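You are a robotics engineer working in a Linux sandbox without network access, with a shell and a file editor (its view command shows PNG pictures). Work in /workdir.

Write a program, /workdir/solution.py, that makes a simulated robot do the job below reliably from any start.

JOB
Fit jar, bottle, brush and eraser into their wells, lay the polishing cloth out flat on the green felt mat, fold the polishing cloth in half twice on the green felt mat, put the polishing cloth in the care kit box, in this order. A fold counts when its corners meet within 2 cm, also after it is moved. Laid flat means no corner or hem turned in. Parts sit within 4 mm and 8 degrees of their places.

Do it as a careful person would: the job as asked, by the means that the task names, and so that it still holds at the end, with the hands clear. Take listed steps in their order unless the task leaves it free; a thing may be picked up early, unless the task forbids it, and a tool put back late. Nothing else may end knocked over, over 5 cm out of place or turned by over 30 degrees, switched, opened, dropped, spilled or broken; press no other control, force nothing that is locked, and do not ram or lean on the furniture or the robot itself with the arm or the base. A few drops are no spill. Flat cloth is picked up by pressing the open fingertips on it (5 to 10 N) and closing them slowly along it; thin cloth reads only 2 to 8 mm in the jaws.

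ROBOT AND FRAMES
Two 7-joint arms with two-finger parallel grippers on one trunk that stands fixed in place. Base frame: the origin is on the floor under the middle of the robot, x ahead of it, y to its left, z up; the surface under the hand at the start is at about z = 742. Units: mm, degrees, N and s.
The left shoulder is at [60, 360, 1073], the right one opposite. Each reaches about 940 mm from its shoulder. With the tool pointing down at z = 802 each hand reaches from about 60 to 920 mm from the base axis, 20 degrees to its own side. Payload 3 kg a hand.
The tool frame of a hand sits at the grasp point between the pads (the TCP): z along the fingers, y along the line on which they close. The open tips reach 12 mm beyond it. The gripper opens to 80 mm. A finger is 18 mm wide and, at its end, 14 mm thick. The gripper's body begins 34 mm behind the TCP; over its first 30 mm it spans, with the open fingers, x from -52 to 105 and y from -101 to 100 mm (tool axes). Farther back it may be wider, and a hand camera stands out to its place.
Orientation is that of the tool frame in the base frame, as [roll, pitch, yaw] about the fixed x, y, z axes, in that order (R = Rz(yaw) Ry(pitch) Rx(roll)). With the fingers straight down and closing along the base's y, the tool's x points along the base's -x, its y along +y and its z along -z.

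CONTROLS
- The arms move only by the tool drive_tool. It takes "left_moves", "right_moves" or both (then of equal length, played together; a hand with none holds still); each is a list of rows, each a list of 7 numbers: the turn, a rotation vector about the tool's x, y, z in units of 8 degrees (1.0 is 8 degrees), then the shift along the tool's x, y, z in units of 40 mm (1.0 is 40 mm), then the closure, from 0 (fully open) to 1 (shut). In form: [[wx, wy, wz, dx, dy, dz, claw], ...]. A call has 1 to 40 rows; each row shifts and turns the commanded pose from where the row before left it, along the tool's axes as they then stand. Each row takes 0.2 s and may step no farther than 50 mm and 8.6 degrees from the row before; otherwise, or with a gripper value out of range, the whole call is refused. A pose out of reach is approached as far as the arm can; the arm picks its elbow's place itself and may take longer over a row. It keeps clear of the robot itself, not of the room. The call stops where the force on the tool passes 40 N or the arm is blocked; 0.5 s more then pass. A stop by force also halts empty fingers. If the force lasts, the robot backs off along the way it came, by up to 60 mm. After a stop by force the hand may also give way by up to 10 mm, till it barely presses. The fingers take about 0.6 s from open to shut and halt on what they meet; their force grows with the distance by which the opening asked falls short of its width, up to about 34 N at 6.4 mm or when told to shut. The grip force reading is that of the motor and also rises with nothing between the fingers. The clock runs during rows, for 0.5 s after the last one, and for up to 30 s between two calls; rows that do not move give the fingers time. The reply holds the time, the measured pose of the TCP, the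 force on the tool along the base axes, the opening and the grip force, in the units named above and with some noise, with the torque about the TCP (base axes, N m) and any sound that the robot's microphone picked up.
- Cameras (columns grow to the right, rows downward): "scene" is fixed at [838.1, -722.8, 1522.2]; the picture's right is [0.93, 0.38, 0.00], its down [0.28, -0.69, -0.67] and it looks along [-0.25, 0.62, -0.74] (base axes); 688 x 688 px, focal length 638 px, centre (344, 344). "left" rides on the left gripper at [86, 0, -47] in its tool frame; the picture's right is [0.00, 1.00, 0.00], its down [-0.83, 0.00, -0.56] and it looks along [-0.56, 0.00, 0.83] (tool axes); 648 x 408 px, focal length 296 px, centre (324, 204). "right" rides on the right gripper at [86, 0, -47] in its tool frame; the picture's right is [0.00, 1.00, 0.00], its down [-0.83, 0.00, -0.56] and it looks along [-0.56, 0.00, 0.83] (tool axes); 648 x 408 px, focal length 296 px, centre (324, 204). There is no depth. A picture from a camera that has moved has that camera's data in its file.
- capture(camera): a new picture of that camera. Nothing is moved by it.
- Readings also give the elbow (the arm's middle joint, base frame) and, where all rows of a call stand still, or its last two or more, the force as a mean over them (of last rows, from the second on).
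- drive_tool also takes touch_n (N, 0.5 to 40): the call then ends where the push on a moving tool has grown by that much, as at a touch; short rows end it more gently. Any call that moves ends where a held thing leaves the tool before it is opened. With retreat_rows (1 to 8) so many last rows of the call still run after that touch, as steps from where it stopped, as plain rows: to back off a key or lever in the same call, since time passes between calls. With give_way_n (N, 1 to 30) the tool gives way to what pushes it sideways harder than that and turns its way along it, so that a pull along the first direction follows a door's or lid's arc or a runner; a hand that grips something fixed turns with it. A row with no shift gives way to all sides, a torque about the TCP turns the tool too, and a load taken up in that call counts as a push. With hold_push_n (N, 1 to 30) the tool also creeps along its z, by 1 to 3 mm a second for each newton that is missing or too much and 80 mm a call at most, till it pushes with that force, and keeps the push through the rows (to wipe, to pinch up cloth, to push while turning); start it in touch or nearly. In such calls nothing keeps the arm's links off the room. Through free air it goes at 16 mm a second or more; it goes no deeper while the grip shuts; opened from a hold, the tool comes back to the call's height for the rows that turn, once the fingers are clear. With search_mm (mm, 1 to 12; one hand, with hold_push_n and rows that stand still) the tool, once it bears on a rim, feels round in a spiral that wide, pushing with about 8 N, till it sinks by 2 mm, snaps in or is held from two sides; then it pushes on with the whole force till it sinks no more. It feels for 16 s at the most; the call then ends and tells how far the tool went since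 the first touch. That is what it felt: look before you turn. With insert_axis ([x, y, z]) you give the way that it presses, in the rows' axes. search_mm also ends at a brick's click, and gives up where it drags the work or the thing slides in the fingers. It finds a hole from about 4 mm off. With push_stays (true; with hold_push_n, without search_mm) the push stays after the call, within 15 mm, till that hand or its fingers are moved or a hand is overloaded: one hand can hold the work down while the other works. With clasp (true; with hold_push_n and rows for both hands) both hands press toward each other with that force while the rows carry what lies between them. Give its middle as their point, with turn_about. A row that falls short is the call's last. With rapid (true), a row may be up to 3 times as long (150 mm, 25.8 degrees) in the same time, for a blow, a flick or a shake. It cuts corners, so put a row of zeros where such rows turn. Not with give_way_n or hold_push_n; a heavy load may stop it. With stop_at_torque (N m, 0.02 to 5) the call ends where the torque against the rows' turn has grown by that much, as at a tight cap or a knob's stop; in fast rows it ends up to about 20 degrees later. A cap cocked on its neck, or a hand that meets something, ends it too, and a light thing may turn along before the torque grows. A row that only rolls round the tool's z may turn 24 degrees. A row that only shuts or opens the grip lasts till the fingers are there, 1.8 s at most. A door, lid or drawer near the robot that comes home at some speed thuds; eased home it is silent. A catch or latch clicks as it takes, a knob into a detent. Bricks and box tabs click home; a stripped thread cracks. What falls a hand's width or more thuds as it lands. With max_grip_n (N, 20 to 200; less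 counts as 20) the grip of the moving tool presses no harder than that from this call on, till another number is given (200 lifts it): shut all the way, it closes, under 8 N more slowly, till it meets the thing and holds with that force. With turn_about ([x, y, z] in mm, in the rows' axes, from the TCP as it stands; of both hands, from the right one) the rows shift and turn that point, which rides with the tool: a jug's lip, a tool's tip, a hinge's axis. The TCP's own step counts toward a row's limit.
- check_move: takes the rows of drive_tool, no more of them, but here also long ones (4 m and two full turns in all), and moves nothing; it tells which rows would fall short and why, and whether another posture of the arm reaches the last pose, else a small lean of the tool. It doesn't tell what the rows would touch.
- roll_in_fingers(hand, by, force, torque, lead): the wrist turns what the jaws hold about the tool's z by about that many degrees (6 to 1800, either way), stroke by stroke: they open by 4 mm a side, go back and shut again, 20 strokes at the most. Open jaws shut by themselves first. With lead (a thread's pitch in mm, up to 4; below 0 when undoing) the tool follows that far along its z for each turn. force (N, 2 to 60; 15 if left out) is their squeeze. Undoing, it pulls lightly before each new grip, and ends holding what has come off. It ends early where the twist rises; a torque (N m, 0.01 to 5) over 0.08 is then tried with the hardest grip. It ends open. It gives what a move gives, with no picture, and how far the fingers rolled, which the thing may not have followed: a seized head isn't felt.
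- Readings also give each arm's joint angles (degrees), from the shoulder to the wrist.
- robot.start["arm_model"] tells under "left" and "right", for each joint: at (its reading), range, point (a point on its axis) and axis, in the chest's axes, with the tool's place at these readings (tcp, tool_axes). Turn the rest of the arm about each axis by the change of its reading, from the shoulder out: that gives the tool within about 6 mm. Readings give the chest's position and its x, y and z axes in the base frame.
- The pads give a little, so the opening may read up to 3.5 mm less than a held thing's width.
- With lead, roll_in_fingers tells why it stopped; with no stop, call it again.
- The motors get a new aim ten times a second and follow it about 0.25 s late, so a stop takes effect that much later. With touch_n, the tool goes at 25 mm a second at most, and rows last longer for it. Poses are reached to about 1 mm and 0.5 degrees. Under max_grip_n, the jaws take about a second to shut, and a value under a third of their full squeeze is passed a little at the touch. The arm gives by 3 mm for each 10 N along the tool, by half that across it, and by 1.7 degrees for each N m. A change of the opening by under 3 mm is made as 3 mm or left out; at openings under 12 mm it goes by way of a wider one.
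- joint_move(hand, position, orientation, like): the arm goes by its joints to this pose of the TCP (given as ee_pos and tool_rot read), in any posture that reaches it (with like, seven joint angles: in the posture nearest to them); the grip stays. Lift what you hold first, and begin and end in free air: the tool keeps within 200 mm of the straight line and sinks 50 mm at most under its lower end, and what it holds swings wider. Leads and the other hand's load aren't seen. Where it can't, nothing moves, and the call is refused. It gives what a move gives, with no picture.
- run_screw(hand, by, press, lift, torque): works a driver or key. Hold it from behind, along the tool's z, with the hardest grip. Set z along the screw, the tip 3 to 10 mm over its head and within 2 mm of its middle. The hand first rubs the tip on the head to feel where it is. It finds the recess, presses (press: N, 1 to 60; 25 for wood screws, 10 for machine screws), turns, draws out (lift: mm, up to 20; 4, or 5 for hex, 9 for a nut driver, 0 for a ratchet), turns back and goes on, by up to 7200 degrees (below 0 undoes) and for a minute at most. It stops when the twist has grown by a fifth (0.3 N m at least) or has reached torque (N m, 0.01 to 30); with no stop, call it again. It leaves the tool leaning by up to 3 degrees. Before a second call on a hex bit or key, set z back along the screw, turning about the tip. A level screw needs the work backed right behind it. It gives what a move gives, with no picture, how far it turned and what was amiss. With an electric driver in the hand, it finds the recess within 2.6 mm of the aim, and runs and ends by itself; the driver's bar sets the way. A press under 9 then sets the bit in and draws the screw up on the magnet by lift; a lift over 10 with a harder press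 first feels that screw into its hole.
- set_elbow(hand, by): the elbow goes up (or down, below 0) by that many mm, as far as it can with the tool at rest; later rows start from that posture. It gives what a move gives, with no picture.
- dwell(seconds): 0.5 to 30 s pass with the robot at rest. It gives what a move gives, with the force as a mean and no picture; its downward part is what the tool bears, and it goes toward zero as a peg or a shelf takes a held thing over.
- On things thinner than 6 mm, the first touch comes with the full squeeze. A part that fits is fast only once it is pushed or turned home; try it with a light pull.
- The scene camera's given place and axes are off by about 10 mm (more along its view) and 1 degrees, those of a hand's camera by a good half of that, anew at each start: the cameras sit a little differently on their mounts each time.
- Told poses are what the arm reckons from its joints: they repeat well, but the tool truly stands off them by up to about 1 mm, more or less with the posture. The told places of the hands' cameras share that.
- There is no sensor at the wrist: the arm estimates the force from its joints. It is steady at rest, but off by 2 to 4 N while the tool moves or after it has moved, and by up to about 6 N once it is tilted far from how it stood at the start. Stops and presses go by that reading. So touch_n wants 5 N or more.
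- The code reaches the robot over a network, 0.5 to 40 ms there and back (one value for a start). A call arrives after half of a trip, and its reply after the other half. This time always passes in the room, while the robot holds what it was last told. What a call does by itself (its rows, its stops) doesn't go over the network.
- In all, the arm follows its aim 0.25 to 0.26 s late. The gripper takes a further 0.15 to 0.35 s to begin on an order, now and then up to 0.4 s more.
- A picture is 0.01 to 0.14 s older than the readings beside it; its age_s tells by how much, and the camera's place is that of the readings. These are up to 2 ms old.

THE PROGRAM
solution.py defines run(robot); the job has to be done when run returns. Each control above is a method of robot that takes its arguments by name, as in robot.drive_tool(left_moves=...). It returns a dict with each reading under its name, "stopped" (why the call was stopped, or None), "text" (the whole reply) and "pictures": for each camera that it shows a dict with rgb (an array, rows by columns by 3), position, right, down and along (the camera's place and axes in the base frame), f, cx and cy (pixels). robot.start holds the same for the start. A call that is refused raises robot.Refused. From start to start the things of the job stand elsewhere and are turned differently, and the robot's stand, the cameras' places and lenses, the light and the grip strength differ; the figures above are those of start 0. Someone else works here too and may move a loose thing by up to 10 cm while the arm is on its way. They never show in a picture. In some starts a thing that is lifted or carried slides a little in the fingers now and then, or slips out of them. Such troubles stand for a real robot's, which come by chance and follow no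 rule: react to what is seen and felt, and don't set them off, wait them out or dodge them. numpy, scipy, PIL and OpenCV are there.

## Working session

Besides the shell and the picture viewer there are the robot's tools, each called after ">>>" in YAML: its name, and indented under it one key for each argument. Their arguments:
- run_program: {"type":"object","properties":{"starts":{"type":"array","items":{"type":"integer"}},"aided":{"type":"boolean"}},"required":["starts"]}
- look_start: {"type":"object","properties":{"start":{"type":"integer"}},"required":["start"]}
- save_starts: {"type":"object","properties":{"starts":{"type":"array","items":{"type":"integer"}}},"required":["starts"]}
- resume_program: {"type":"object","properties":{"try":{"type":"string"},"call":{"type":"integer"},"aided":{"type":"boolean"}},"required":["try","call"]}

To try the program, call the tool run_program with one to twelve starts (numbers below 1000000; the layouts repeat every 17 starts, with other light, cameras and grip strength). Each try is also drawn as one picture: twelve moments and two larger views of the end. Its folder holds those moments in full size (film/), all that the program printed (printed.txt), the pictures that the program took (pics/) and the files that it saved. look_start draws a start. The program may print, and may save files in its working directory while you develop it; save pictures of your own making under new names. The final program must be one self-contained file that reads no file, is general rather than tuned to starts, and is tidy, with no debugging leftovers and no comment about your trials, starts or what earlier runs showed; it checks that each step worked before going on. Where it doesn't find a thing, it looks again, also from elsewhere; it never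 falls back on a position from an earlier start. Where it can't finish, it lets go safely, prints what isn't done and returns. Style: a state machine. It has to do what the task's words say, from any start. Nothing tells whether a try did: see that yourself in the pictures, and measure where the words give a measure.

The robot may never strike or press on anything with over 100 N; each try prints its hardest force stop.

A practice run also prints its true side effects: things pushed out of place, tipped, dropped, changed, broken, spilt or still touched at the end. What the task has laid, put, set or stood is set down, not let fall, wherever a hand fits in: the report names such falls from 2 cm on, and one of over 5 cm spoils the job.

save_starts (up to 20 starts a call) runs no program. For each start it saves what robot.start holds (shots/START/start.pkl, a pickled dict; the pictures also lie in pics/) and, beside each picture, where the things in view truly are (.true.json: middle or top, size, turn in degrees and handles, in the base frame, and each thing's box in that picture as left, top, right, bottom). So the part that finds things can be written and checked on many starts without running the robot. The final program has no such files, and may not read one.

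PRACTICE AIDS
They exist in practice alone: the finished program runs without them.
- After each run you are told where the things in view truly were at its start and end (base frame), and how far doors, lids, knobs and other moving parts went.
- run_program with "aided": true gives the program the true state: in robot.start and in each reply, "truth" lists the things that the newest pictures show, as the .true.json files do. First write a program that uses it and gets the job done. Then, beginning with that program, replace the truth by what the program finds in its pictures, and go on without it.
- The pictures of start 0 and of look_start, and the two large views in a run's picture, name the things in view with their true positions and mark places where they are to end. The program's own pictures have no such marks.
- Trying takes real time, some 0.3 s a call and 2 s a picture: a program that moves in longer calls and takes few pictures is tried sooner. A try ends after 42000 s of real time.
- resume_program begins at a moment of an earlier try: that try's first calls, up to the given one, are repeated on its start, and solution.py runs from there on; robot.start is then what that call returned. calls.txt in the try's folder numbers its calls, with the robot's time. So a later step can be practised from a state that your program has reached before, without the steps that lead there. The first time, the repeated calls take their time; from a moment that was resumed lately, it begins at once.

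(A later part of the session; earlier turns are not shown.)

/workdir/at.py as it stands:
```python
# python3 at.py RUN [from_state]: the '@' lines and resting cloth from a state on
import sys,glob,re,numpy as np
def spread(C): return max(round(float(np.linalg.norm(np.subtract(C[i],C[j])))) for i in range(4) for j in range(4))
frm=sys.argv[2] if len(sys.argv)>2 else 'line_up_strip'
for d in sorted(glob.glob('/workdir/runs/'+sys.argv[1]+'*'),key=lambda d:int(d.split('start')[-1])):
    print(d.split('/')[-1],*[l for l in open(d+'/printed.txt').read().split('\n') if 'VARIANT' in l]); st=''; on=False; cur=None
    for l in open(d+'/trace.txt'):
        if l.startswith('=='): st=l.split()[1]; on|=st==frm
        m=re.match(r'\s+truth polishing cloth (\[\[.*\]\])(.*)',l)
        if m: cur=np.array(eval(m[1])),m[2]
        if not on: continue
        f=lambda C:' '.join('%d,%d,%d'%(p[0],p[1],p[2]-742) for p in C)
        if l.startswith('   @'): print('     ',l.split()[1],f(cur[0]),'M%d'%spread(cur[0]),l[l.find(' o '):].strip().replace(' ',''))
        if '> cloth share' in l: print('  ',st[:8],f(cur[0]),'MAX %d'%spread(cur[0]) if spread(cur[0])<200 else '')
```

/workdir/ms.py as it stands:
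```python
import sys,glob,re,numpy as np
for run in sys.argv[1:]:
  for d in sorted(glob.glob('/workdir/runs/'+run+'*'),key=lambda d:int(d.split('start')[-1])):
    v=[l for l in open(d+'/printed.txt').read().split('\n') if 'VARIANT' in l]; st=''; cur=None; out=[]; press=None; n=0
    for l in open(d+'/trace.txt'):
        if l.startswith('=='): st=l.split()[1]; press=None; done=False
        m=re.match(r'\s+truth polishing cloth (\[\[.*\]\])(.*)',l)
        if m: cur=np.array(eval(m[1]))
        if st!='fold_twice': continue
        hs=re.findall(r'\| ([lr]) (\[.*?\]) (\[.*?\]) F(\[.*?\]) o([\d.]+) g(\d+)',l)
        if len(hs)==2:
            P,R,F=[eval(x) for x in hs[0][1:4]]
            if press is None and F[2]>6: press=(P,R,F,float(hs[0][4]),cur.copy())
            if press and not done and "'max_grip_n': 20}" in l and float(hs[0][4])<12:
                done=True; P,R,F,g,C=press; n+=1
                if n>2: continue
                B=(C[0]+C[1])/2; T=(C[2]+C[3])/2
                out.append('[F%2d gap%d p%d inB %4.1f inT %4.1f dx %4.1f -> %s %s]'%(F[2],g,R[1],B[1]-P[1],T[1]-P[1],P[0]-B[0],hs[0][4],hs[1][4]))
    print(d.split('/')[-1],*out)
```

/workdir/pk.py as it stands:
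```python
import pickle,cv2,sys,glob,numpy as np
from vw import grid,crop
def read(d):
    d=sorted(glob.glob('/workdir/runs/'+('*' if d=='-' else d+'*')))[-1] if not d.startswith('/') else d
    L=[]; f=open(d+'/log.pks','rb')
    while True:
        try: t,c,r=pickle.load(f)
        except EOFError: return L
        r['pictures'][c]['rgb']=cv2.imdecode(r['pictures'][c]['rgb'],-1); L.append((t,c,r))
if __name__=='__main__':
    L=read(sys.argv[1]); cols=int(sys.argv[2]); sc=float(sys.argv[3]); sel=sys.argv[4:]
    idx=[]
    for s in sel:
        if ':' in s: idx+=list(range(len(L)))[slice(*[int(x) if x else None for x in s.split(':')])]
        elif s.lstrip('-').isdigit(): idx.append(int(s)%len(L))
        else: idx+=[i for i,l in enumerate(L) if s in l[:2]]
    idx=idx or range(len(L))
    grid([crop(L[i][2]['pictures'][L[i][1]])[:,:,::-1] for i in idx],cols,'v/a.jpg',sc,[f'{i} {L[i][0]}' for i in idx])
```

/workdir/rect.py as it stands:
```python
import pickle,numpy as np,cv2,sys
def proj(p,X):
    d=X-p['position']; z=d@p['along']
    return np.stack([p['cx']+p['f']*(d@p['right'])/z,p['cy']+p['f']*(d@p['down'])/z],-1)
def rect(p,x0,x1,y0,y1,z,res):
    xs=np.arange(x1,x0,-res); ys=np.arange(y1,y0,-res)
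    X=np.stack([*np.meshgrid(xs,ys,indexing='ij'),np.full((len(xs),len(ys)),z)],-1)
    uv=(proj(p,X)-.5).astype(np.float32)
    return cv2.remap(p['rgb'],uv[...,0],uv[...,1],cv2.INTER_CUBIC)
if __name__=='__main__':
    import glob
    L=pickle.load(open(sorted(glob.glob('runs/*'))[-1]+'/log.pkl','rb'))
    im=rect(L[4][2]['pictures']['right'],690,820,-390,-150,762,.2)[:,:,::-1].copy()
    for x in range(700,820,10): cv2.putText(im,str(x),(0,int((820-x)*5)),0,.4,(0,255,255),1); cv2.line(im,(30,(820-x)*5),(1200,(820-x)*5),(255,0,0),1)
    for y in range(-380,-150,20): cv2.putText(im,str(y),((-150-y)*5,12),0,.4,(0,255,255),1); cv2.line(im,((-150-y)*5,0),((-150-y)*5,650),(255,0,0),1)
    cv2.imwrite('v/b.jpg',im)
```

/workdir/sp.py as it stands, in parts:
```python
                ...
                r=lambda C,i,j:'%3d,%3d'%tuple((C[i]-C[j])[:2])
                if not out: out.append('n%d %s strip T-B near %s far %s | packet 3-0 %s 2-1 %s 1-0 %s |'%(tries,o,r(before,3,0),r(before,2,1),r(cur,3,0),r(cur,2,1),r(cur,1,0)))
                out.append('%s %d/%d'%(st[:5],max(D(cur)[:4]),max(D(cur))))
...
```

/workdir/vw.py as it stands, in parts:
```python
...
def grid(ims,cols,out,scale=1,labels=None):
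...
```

View /workdir/v/a.jpg

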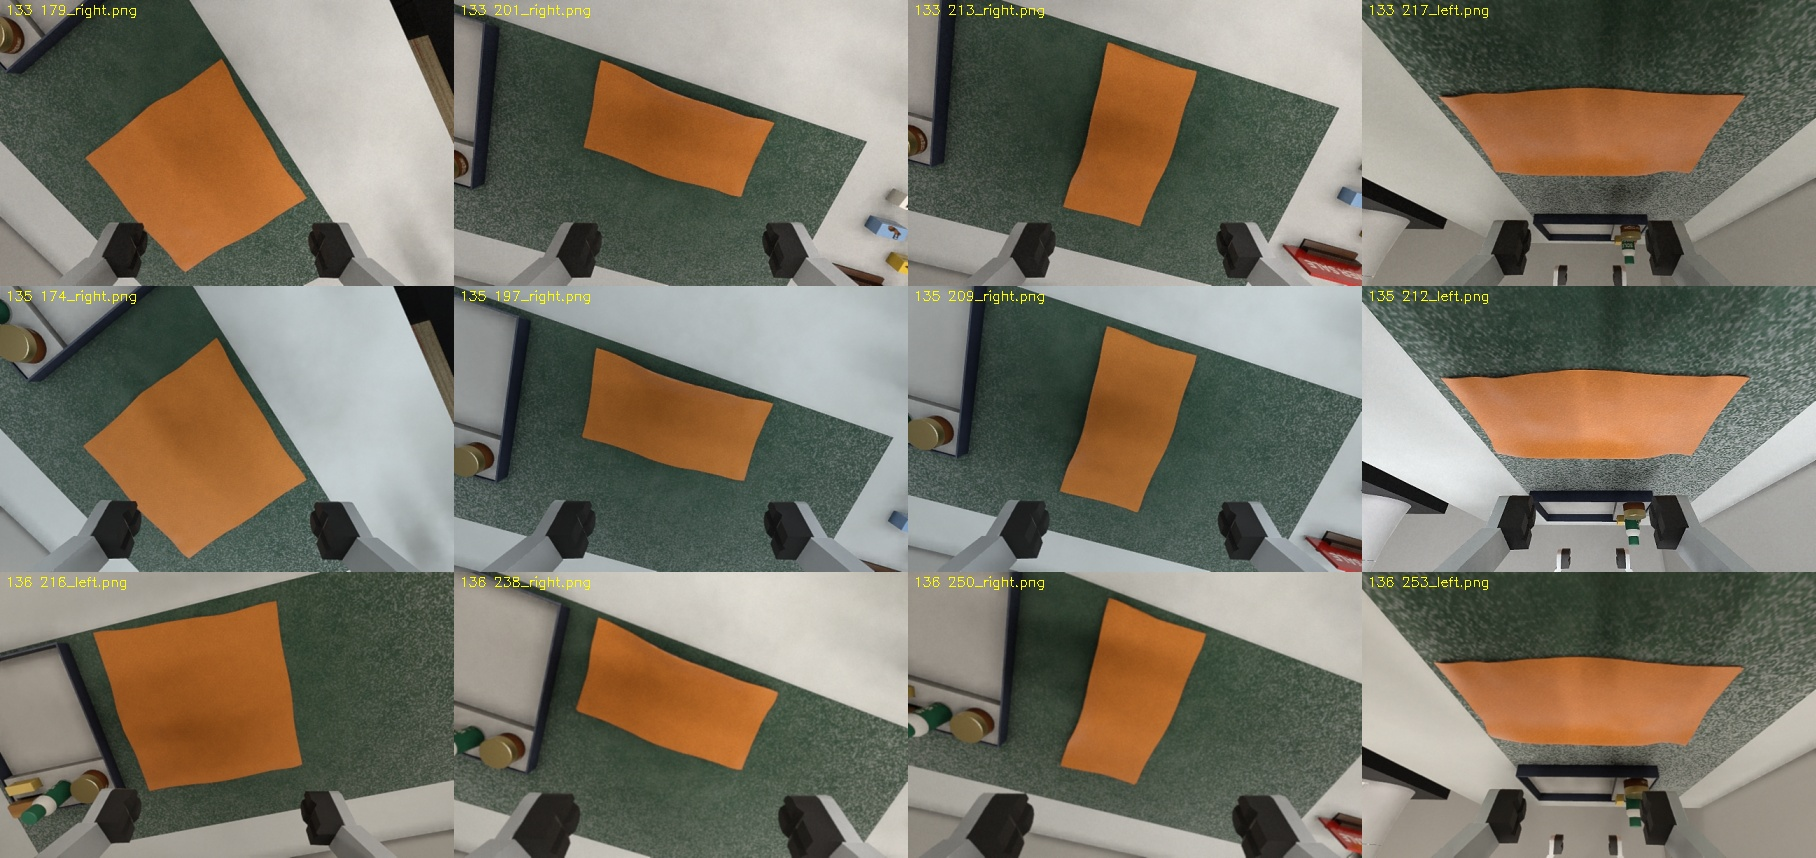

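```bash
cd /workdir && python3 at.py 079 fold_twice 2>&1 | cut -c1-130 | head -48; sed -n '/def fold_twice/,/def turn_packet/p' runs/079_start100/solution.py | head -60; sed -n '/def clamp/,/def fold/p' runs/079_start100/solution.py | head -24
```

```text
079_start97 VARIANT HEM 54 DEPTH 28
      shut 501,69,3 770,65,2 764,69,3 501,76,6 M269 o[6.3,6.3][502,60,758]
      drawn 468,70,23 737,69,3 710,104,1 467,77,27 M271 o[4.8,5.5][467,60,778]
      over 612,64,71 736,69,3 709,105,1 614,71,77 M143 o[4.4,5.5][615,54,826]
      down 661,62,18 736,69,3 709,105,1 663,69,24 M77 o[4.4,5.5][664,52,773]
   fold_twi 696,65,17 736,69,3 709,105,1 714,62,20 MAX 47
   stow_clo 560,-93,17 558,-52,3 521,-78,1 565,-74,20 MAX 48
      shut 524,-126,11 550,-47,3 514,-75,1 556,-66,18 M84 o[3.3][619,-195,761]
      lifted 516,-186,14 536,-100,3 503,-133,1 542,-120,18 M89 o[2.6][616,-224,812]
      laid 516,-378,27 534,-287,7 516,-319,26 537,-312,22 M95 o[2.6][610,-435,789]
   check_al 516,-378,26 534,-287,7 516,-319,28 538,-311,22 MAX 95
079_start98 VARIANT HEM 44 DEPTH 38
      shut 548,66,-1 821,63,3 814,68,3 548,69,7 M273 o[11.5,4.5][551,61,758]
      drawn 516,78,13 789,59,3 782,64,3 515,72,27 M275 o[11.2,4.5][517,63,778]
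   line_up_ 570,76,9 802,66,3 795,72,3 549,63,2 
   line_up_ 578,71,10 810,70,3 803,76,3 561,61,2 
      shut 554,71,20 760,85,3 753,89,3 549,50,3 M214 o[9.5,8.1][551,46,758]
      drawn 517,72,39 720,92,3 714,97,3 513,50,22 M212 o[9.2,3.1][515,47,776]
      over 681,70,84 720,93,2 714,97,3 668,50,71 M97 o[8.7,3.1][674,46,824]
      down 740,70,30 720,91,2 714,96,3 726,50,18 M50 o[8.7,3.1][733,46,770]
   fold_twi 759,73,1 720,93,2 716,97,3 794,46,17 MAX 94
   stow_clo 594,-21,1 573,-67,2 569,-71,3 621,7,16 MAX 95
      shut 584,-8,1 573,-55,2 570,-57,3 619,18,16 M91 o[6.2][672,-139,758]
      lifted 570,-53,1 577,-95,1 574,-97,3 608,-24,16 M82 o[3.9][668,-166,812]
      laid 563,-252,32 577,-269,5 574,-269,7 592,-221,22 M53 o[3.9][661,-373,789]
   check_al 563,-251,32 577,-269,5 574,-269,7 592,-221,22 MAX 53
079_start99 VARIANT HEM 54 DEPTH 38
      shut 498,72,3 764,68,2 754,76,3 497,73,10 M267 o[5.5,8.4][498,55,758]
      drawn 467,74,24 724,72,2 712,82,3 465,75,31 M261 o[4.6,5.0][466,57,779]
      over 611,69,73 724,72,2 712,82,3 612,70,80 M136 o[4.6,4.8][613,52,827]
      down 660,67,19 724,72,2 712,82,3 661,68,26 M68 o[4.6,4.8][662,50,774]
   fold_twi 693,62,22 724,72,2 713,81,3 722,54,16 MAX 38
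   stow_clo 554,-138,22 545,-106,2 536,-117,3 563,-109,16 MAX 39
      shut 547,-138,21 536,-110,2 529,-121,3 553,-111,14 M36 o[7.7][620,-237,758]
      lifted 550,-176,21 539,-144,2 531,-157,3 559,-150,15 M39 o[4.6][617,-263,812]
      laid 545,-372,22 529,-334,6 524,-354,7 555,-349,17 M44 o[4.3][613,-477,791]
   check_al 545,-372,22 529,-335,6 525,-354,7 555,-349,17 MAX 43
079_start100 VARIANT HEM 44 DEPTH 48
      shut 500,104,0 779,83,2 757,108,1 501,104,2 M280 o[2.4,7.7][500,89,758]
      drawn 448,102,-1 748,73,2 727,100,1 467,105,22 M301 o[2.4,7.3][465,90,778]
   line_up_ 510,109,30 757,78,2 736,105,1 553,107,22 
      shut 479,101,-1 701,115,2 667,151,1 506,96,20 M222 o[1.0,6.6][478,104,756]
      drawn 449,103,21 687,92,2 657,130,1 484,94,35 M239 o[1.0,4.2][447,106,778]
   line_up_ 515,109,1 705,102,2 672,138,1 535,91,12 MAX 190
   line_up_ 539,116,1 723,80,2 696,119,1 554,93,11 MAX 187
      shut 485,115,5 677,94,2 641,134,1 500,90,1 M193 o[8.4,4.9][491,86,757]
      drawn 449,113,22 648,90,2 610,132,1 473,84,12 M201 o[5.2,4.5][456,86,778]
      over 606,115,72 646,91,2 607,132,1 621,83,55 M84 o[4.9,4.5][615,87,825]
    def fold_twice(self):
        """Takes both layers of the near end, with the outer fingers below the mat's edge, and lays it on the far end."""
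        cloth, arms = self.cloth, self.arms
        near_left, near_right, far_right, far_left = cloth.corners(cloth.yaw)
        along, across = unit(far_left + far_right - near_left - near_right), unit(near_right - near_left)
        points = {"left": near_left + INSETS[0] * across, "right": near_right - INSETS[1] * across}
        start = min(-8, *(self.mat_edge - 4 - point[0] for point in points.values()))

        def at(way, z, lean):
            return {hand: vec(*point + along * way, z, bearing(along) - 90 * SIDE[hand], 20, SIDE[hand] * lean)
                    for hand, point in points.items()}

        def follow(*rows, **options):
            arms.move({hand: [at(*row)[hand] for row in rows] for hand in HANDS}, **options)

        def open_by(gap):
            return at(start + gap / 2, MAT_Z + 45, math.degrees(STEP / (max(gap, 16) + 14)))

        gap = min(FULL_OPENING, HEM - start)
        apart = {hand: at_height(pose, TRAVEL_Z) - vec(*heading(pose[3]) * 50, 0, 0, 0, 0) for hand, pose in open_by(gap).items()}
        arms.travel(apart, dict.fromkeys(HANDS, gap))
        if not all(self.cloth_stayed(hand, 8) for hand in HANDS):
            return self.line_up_strip
        self.clamp(open_by, gap, 10)
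        self.show("shut", *HANDS)
        follow((start, 768, 7), (start - 30, 778, 10), step=12, rest=2)
        self.show("drawn", *HANDS)
        held = 2.9 < arms.opening("left") < 10 and 1.2 < arms.opening("right") < 10
        if held:
            end = start - 30 + LANDING - 2 * (gap + start)
            middle = (start - 30 + end) / 2
            follow((start - 15, 803, 10), (middle - 42, 832, 5), (middle + 10, 838, -5), (middle + 50, 826, -15), step=15)
            self.show("over", *HANDS)
            follow((end - 12, 797, -18), (end, 772, -18), step=15)
            self.show("down", *HANDS)
            arms.set_gap(dict.fromkeys(HANDS, 28))
            follow((end + 25, 800, -12), (end + 30, 840, 0), step=12, rest=0)
            cloth.centre = cloth.centre + along * 20
        else:
            follow((start + 30, 775, 5), (start + 50, 762, 3), step=12)
            arms.set_gap(dict.fromkeys(HANDS, 40))
            follow((start + 50, 830, 3), step=20, rest=0)
        arms.move({hand: [at_height(pose, TRAVEL_Z) - vec(*heading(pose[3]) * 50, 0, 0, 0, 0)]
                   for hand, pose in arms.aim.items()}, rest=0)
        if not held:
            return self.line_up_strip
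        if not self.see_cloth().folded(2):
            raise GiveUp("the second fold is not neat")
        return self.turn_packet

    def turn_packet(self):
    def clamp(self, poses_at, gap, force):
        """Pins the cloth with one fingertip and shuts the other against it; poses_at(opening) gives the hands' poses."""
        arms = self.arms

        def pressed(opening):
            return {hand: raised(touching(pose), -MM_PER_N * force) for hand, pose in poses_at(opening).items()}

        arms.move({hand: [pose] for hand, pose in poses_at(gap).items()}, step=30, rest=0)
        hands = self.bear_down(poses_at(gap), force)
        self.work_fingers(pressed, 17)
        for _ in range(4):
            shut = {hand: [pose] for hand, pose in pressed(5).items()}
            if not arms.move(shut, gaps=dict.fromkeys(hands, 0), rest=4, max_grip_n=200):
                break

    def unpinch(self, poses, force):
        """Lets a pinched ridge go and spreads it flat again."""
        self.arms.set_gap(dict.fromkeys(poses, GATHERED_GAP))
        pressed = self.bear_down(poses, force)
        self.work_fingers(lambda _: pressed, PINCH_GAP)

    def shut_on_cloth(self, hands):
        for _ in range(4):
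            stopped = self.arms.set_gap(dict.fromkeys(hands, 0), max_grip_n=CLOTH_GRIP_N)
```

```bash
cd /workdir && python3 ms.py 068 069 070 073 074 080 081 2>&1 | cut -c1-150 | tail -75
```

```text
068_start46 [F21 gap56 p20 inB  9.8 inT 12.8 dx -1.3 -> 3.6 3.6]
068_start47 [F30 gap56 p19 inB  7.8 inT 12.3 dx -2.1 -> 3.1 3.1]
068_start48
069_start49 [F29 gap56 p20 inB 17.6 inT 23.1 dx -3.2 -> 5.6 2.2]
069_start50 [F26 gap56 p20 inB 14.6 inT 20.1 dx -5.7 -> 2.4 3.4] [F28 gap56 p19 inB 13.6 inT 19.1 dx -0.6 -> 2.4 3.6]
069_start51 [F30 gap56 p19 inB 19.4 inT 24.4 dx -5.4 -> 2.4 5.3] [F27 gap57 p20 inB 18.3 inT 23.3 dx -0.8 -> 2.6 2.1]
069_start52 [F28 gap56 p20 inB 17.2 inT 21.7 dx -1.3 -> 4.7 2.1]
069_start53 [F28 gap56 p19 inB 18.7 inT 22.2 dx -0.1 -> 6.7 2.2]
069_start54 [F29 gap56 p19 inB 15.8 inT 20.8 dx -1.9 -> 2.4 2.7] [F29 gap56 p19 inB 15.1 inT 20.6 dx -0.6 -> 3.5 3.2]
069_start55
069_start56 [F27 gap55 p19 inB 13.9 inT 21.4 dx  0.0 -> 4.9 3.2]
069_start57 [F26 gap55 p20 inB 19.6 inT 24.1 dx  0.5 -> 3.4 2.1]
069_start58 [F28 gap56 p19 inB 15.2 inT 21.7 dx -4.3 -> 2.3 2.2] [F28 gap56 p20 inB 16.9 inT 20.4 dx -0.9 -> 4.5 4.1]
069_start59 [F25 gap57 p20 inB 16.4 inT 22.4 dx  0.7 -> 3.7 2.2]
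069_start60 [F23 gap56 p20 inB 17.0 inT 21.5 dx -4.7 -> 2.7 12.9] [F26 gap56 p20 inB 17.4 inT 19.9 dx -3.0 -> 2.3 6.1]
070_start61 [F26 gap57 p20 inB 10.5 inT 15.0 dx  0.0 -> 3.6 3.1]
070_start62 [F26 gap55 p20 inB 11.3 inT 15.3 dx -2.7 -> 3.2 3.5]
070_start63 [F28 gap56 p20 inB 10.8 inT 15.3 dx -1.5 -> 3.5 2.7]
070_start64 [F27 gap55 p20 inB  7.2 inT 11.2 dx  0.4 -> 3.2 2.9]
070_start65
070_start66 [F29 gap75 p19 inB 14.1 inT 15.6 dx  1.2 -> 11.4 4.2] [F28 gap75 p20 inB 10.6 inT 11.1 dx -6.0 -> 3.9 5.4]
070_start67 [F26 gap75 p20 inB 16.8 inT 17.3 dx  0.3 -> 4.6 3.4]
070_start68 [F26 gap75 p19 inB  8.1 inT 12.1 dx -7.3 -> 4.4 4.0]
070_start69 [F28 gap75 p20 inB  8.7 inT 15.7 dx -11.4 -> 4.2 3.5]
070_start70 [F23 gap75 p20 inB 12.0 inT 12.0 dx -2.9 -> 3.8 13.4] [F28 gap75 p19 inB  7.1 inT 18.1 dx  6.5 -> 3.8 3.2]
070_start71 [F24 gap75 p19 inB 13.6 inT 12.6 dx  2.6 -> 9.8 4.5]
070_start72 [F31 gap56 p20 inB 10.1 inT 12.6 dx -2.7 -> 3.2 3.2]
073_start73 [F26 gap56 p19 inB 12.0 inT 15.5 dx  0.0 -> 3.4 2.9]
073_start74 [F28 gap56 p20 inB 10.3 inT 14.3 dx -1.0 -> 3.2 2.2]
073_start75 [F26 gap56 p20 inB 12.9 inT 16.9 dx  0.6 -> 3.7 3.0]
073_start76 [F22 gap56 p19 inB 11.2 inT 14.7 dx  1.2 -> 3.6 2.2]
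073_start77
073_start78 [F25 gap56 p20 inB 12.4 inT 15.9 dx -0.2 -> 3.4 3.5]
073_start79 [F31 gap56 p19 inB 10.9 inT 16.4 dx -4.9 -> 2.7 2.4]
073_start80 [F24 gap56 p19 inB 12.5 inT 15.0 dx -2.4 -> 3.4 2.9]
073_start81 [F28 gap56 p19 inB 12.6 inT 16.1 dx -1.4 -> 4.0 2.5]
073_start82 [F26 gap55 p19 inB 12.1 inT 17.6 dx -2.1 -> 2.4 2.1]
073_start83 [F26 gap55 p19 inB 13.4 inT 16.9 dx -1.0 -> 3.6 2.7]
073_start84 [F25 gap56 p20 inB 12.7 inT 15.7 dx -1.5 -> 3.4 3.1]
074_start85 [F28 gap56 p19 inB  6.1 inT 13.1 dx -1.7 -> 3.2 2.3]
074_start86 [F27 gap56 p19 inB 10.4 inT 14.4 dx -2.5 -> 3.3 3.7]
074_start87 [F20 gap56 p20 inB 12.2 inT 17.7 dx -1.8 -> 2.6 2.2] [F21 gap55 p20 inB  8.9 inT 15.4 dx  3.8 -> 2.6 2.2]
074_start88 [F29 gap56 p19 inB 11.9 inT 15.9 dx -3.5 -> 3.5 2.2]
074_start89 [F22 gap56 p20 inB  9.7 inT 15.2 dx -0.7 -> 3.1 3.1]
074_start90 [F28 gap56 p20 inB  9.4 inT 14.9 dx  0.0 -> 3.4 3.6]
074_start91 [F20 gap56 p20 inB  6.4 inT 15.4 dx  4.6 -> 2.7 2.3] [F22 gap56 p19 inB  3.8 inT 12.8 dx  6.8 -> 2.7 3.2]
074_start92 [F23 gap56 p20 inB 12.3 inT 15.8 dx -1.1 -> 3.2 4.0]
074_start93 [F23 gap56 p19 inB 10.5 inT 14.5 dx -0.8 -> 2.6 2.9] [F24 gap57 p20 inB 12.3 inT 15.3 dx  1.2 -> 4.1 4.1]
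074_start94 [F24 gap56 p20 inB 12.6 inT 16.6 dx -2.2 -> 3.5 2.2]
074_start95 [F27 gap56 p19 inB  9.9 inT 15.9 dx -1.0 -> 2.5 2.2] [F27 gap56 p20 inB  6.9 inT 14.9 dx  1.7 -> 2.5 2.2]
074_start96 [F27 gap56 p19 inB 10.6 inT 15.1 dx -0.6 -> 3.4 3.6]
080_start109 [F 7 gap19 p19 inB 10.9 inT 15.4 dx  5.5 -> 2.5 6.1] [F29 gap56 p19 inB 14.5 inT 18.0 dx -2.1 -> 2.7 5.2]
080_start110 [F12 gap56 p20 inB 11.5 inT 15.0 dx -3.9 -> 3.5 9.7]
080_start111 [F23 gap56 p20 inB 13.3 inT 17.8 dx -0.3 -> 2.4 2.8] [F35 gap57 p19 inB 15.6 inT 16.6 dx -2.3 -> 2.4 3.8]
080_start112 [F15 gap56 p20 inB 12.6 inT 16.6 dx -0.9 -> 2.5 5.0] [F20 gap56 p19 inB 10.6 inT 12.6 dx -1.9 -> 2.5 7.3]
080_start113
080_start114 [F24 gap57 p19 inB 13.8 inT 19.3 dx  3.3 -> 5.0 3.4]
080_start115 [F22 gap56 p20 inB 12.7 inT 17.7 dx -1.4 -> 2.2 4.9] [F23 gap56 p19 inB  7.3 inT 15.3 dx -3.4 -> 3.4 7.4]
080_start116 [F10 gap55 p20 inB 13.0 inT 17.5 dx -2.3 -> 6.1 5.8]
080_start117 [F19 gap55 p20 inB 14.8 inT 18.3 dx -2.2 -> 2.5 4.8] [F16 gap56 p20 inB 16.9 inT 15.9 dx  2.2 -> 6.2 4.0]
080_start118 [F 9 gap56 p20 inB  9.1 inT 15.6 dx  8.1 -> 3.0 2.6]
080_start119 [F18 gap56 p19 inB 13.0 inT 16.0 dx  1.9 -> 2.6 6.2] [F14 gap56 p19 inB 13.6 inT 14.1 dx  0.9 -> 3.2 3.5]
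080_start120 [F10 gap56 p20 inB 13.2 inT 16.7 dx -4.4 -> 3.8 3.4]
081_start121 [F25 gap56 p19 inB  6.8 inT 11.3 dx  0.3 -> 3.2 3.0]
081_start122 [F24 gap56 p20 inB 10.1 inT 13.1 dx -1.8 -> 3.3 3.0]
081_start123 [F29 gap56 p20 inB  8.9 inT 11.4 dx -0.5 -> 3.4 3.6]
081_start124 [F29 gap57 p19 inB  8.0 inT 11.5 dx -2.1 -> 2.7 3.6] [F28 gap57 p19 inB  4.7 inT 10.7 dx -0.8 -> 3.3 3.3]
081_start125 [F25 gap56 p20 inB  7.4 inT 10.4 dx  5.1 -> 2.5 2.2] [F23 gap56 p20 inB 12.7 inT 17.2 dx  2.3 -> 2.5 13.5]
081_start126 [F24 gap55 p19 inB  6.3 inT 10.3 dx  0.2 -> 3.2 3.2]
081_start127 [F27 gap56 p20 inB  6.0 inT 10.5 dx  6.4 -> 2.5 2.9] [F25 gap56 p19 inB  4.8 inT 11.3 dx  4.7 -> 3.6 2.3]
081_start128 [F22 gap56 p20 inB  9.0 inT 12.0 dx -2.2 -> 3.4 3.4]
081_start129 [F24 gap56 p19 inB  8.9 inT 13.9 dx -2.9 -> 4.5 3.3]
081_start130 [F28 gap57 p19 inB  5.6 inT 11.1 dx  0.7 -> 3.0 3.7]
081_start131 [F26 gap55 p20 inB  7.1 inT 10.1 dx  0.0 -> 3.4 3.6]
081_start132 [F25 gap56 p20 inB  8.7 inT 11.7 dx -2.0 -> 3.4 3.0]
```

```bash
cd /workdir && python3 sp.py 070 073 074 | grep packet | sed 's/ turn_.*//; s/ stow_.*//; s/strip T-B//' | cut -c1-170; grep -n "SECOND_FOLD = " -A2 runs/070_start66/solution.py runs/074_start85/solution.py | cut -c1-190
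```

```text
start61 15 42 57 n1   near  -4,  7 far  -3,  2 | packet 3-0  -9,  6 2-1  -6,  5 1-0   3,  1 | fold_ 11/14
start62 13 52 57 n1   near  -7,  5 far  -6,  3 | packet 3-0 -13,  6 2-1  -6, 10 1-0   4, -6 | fold_ 14/21
start63 15 32 57 n1   near  -5,  7 far  -3,  2 | packet 3-0  -3,  1 2-1  -6,  5 1-0   5,  8 | fold_ 13/14
start64 13 42 57 n1   near  -6,  5 far  -2,  3 | packet 3-0 -13,  5 2-1  -3, 12 1-0   5, -8 | fold_ 16/23
start66 13 32 76 n5   near  -9, -9 far -12, 10 | packet 3-0 -23,  7 2-1 -22, 14 1-0   7, -2 | fold_ 26/31
start67 15 42 76 n2   near  -8, -4 far  -9,  5 | packet 3-0 -14, -4 2-1 -37, 34 1-0   3, 11 | fold_ 53/56
start68 13 52 76 n4   near -10, -5 far -10, 13 | packet 3-0 -20,  2 2-1 -20, 25 1-0   6,-20 | fold_ 32/34
start69 15 32 76 n3   near -12, -2 far -13, 16 | packet 3-0 -12,-15 2-1 -22, 20 1-0   9, 23 | fold_ 58/58
start70 13 42 76 n5   near   8, 13 far -15,  9 | packet 3-0 -24, 17 2-1 -41, 32 1-0   1, -5 | fold_ 52/52
start71 15 52 76 n3   near  -8, -9 far  -9,  7 | packet 3-0 -14,  2 2-1 -29, 14 1-0   8, -4 | fold_ 32/32
start72 13 32 57 n1   near  -7,  2 far  -3,  3 | packet 3-0 -14,  2 2-1 -14, 18 1-0   9, -7 | fold_ 23/25
start73 15 lay 1 iron first n1   near  -7,  5 far  -4,  2 | packet 3-0 -10,  5 2-1  -9,  6 1-0   3, -4 | fold_ 11/17 irone 32/41 tappe 33/39
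start74 15 lay 2 iron first n1   near  -5,  5 far  -3,  3 | packet 3-0 -13,  4 2-1  -5,  9 1-0  -3,  2 | fold_ 14/14 irone 13/17 tappe 14/15
start75 17 lay 0 iron first n1   near  -5,  6 far  -3,  2 | packet 3-0  -4,  7 2-1  -9,  8 1-0   6, -4 | fold_ 12/16 irone 38/40 tappe 36/37
start76 17 lay 1 iron first n1   near  -4,  5 far  -1,  2 | packet 3-0  -6,  1 2-1  -3, -2 1-0   7, -2 | fold_ 13/14 irone 9/11 tappe 10/10
start78 15 lay 0 tap first n1   near  -6,  5 far  -3,  2 | packet 3-0  -7,  5 2-1  -3,  5 1-0   4, -1 | fold_ 9/13 tappe 8/10 irone 49/49
start79 15 lay 1 tap first n1   near  -8,  6 far  -5,  5 | packet 3-0 -41,118 2-1 -35,122 1-0  13, 39 | fold_ 127/162
start80 15 lay 2 tap first n1   near  -7,  3 far  -3,  2 | packet 3-0 -10,  3 2-1  -8,  6 1-0   1, -1 | fold_ 11/13 tappe 10/10 irone 19/23
start81 17 lay 0 tap first n1   near  -7,  5 far  -3,  2 | packet 3-0 -14,  2 2-1  -7,  6 1-0   8, -6 | fold_ 16/24 tappe 15/22 irone 12/19
start83 17 lay 2 tap first n1   near  -8,  4 far  -5,  3 | packet 3-0  -9,-11 2-1 -10,  7 1-0   8,  6 | fold_ 25/25 tappe 25/25 irone 13/14
start84 15 lay 0 iron first n1   near  -5,  5 far  -5,  1 | packet 3-0 -10,  2 2-1  -7,  6 1-0   5, -4 | fold_ 10/17 irone 26/28 tappe 25/26
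start85 f1lean 1 f2 0 tap -9 aside 25 n1   near  -8,  9 far  -4,  5 | packet 3-0  -8,  7 2-1 -12,  8 1-0   5,  5 | fold_ 14/15 tappe 14/15
start86 f1lean 0 f2 1 tap -9 aside 0 n1   near  -7,  6 far  -5,  2 | packet 3-0  -3, -2 2-1  -7, 17 1-0   1,-12 | fold_ 18/18 tappe 20/20
start87 f1lean 1 f2 1 tap -9 aside 25 n13   near -17,  8 far   5, 21 | packet 3-0   0, 17 2-1  -9, 40 1-0  13,-26 | fold_ 41/45 tappe 42/45
start88 f1lean 0 f2 2 tap -9 aside 0 n1   near -11,  4 far  -6,  4 | packet 3-0 -10,  6 2-1 -11, 13 1-0   5, -9 | fold_ 17/22 tappe 16/19
start89 f1lean 1 f2 2 tap -9 aside 25 n1   near  -5,  9 far  -2,  2 | packet 3-0  -3,  6 2-1  -7,  7 1-0   2, -6 | fold_ 10/14 tappe 11/14
start90 f1lean 0 f2 0 tap -16 aside 25 n1   near  -4,  8 far  -2,  3 | packet 3-0 -10,  5 2-1  -3, 13 1-0   3, -6 | fold_ 13/17 tappe 14/14
start92 f1lean 0 f2 1 tap -16 aside 25 n1   near  -7,  5 far  -4,  2 | packet 3-0 -12,  3 2-1  -1, 11 1-0  -1, -6 | fold_ 13/15 tappe 13/13
start93 f1lean 1 f2 1 tap -16 aside 0 n2   near   6,  4 far  -1,  2 | packet 3-0 -20, -2 2-1 -16,  4 1-0   4,  1 | fold_ 20/25 tappe 18/20
start94 f1lean 0 f2 2 tap -16 aside 25 n1   near  -9,  5 far  -6,  3 | packet 3-0 -12,  8 2-1 -10, 10 1-0   2, -2 | fold_ 15/18 tappe 16/16
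start95 f1lean 1 f2 2 tap -16 aside 0 n10   near   8, 11 far   3, -1 | packet 3-0 -30, 13 2-1 -11,  1 1-0   0, 24 | fold_ 33/33 tappe 22/25
start96 f1lean 0 f2 0 tap -9 aside 0 n1   near  -7,  7 far  -4,  2 | packet 3-0 -10,  4 2-1  -8, 14 1-0   8, -9 | fold_ 16/23 tappe 16/19
runs/070_start66/solution.py:1343:SECOND_FOLD = Fold(20, 57, 25, 2.6, ((0, 800, 0), (0, 860, 0), (-45, 898, 4), (-95, 906, 10)),
runs/070_start66/solution.py-1344-                   ((-85, 885, 12), (-25, 875, 20), (35, 850, 30), (85, 820, 36), (135, 792, 38)))
runs/070_start66/solution.py-1345-
--
runs/074_start85/solution.py:1360:SECOND_FOLD = Fold(20, 25, 2.95, ((0, 800, 0), (0, 860, 0), (-45, 898, 4), (-95, 906, 10)),
runs/074_start85/solution.py-1361-                   ((-85, 885, 12), (-25, 877, 24), (35, 855, 38), (85, 832, 47), (135, 811, 50)))
runs/074_start85/solution.py-1362-
```

```bash
cd /workdir && python3 - <<'EOF'
from pk import read
from vw import grid
import cv2
ims=[];lab=[]
for tag,n in (('shut',1),('hanging',1)):
  for s in (121,132,129,126,130,131):
    L=read(f'081_start{s}'); m=[x for x in L if x[0]==tag and x[1]=='left']
    im=m[n][2]['pictures']['left']['rgb'][:,:,::-1][215:408,234:414]
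    im=cv2.resize(im,None,fx=1.75,fy=1.75,interpolation=cv2.INTER_CUBIC); im=(255*(im/255.)**0.6).astype('uint8')
    ims.append(im); lab.append(f'{s} {tag}')
grid(ims,6,'v/a.jpg',1,lab); print('ok')
EOF
```

```text
ok
```

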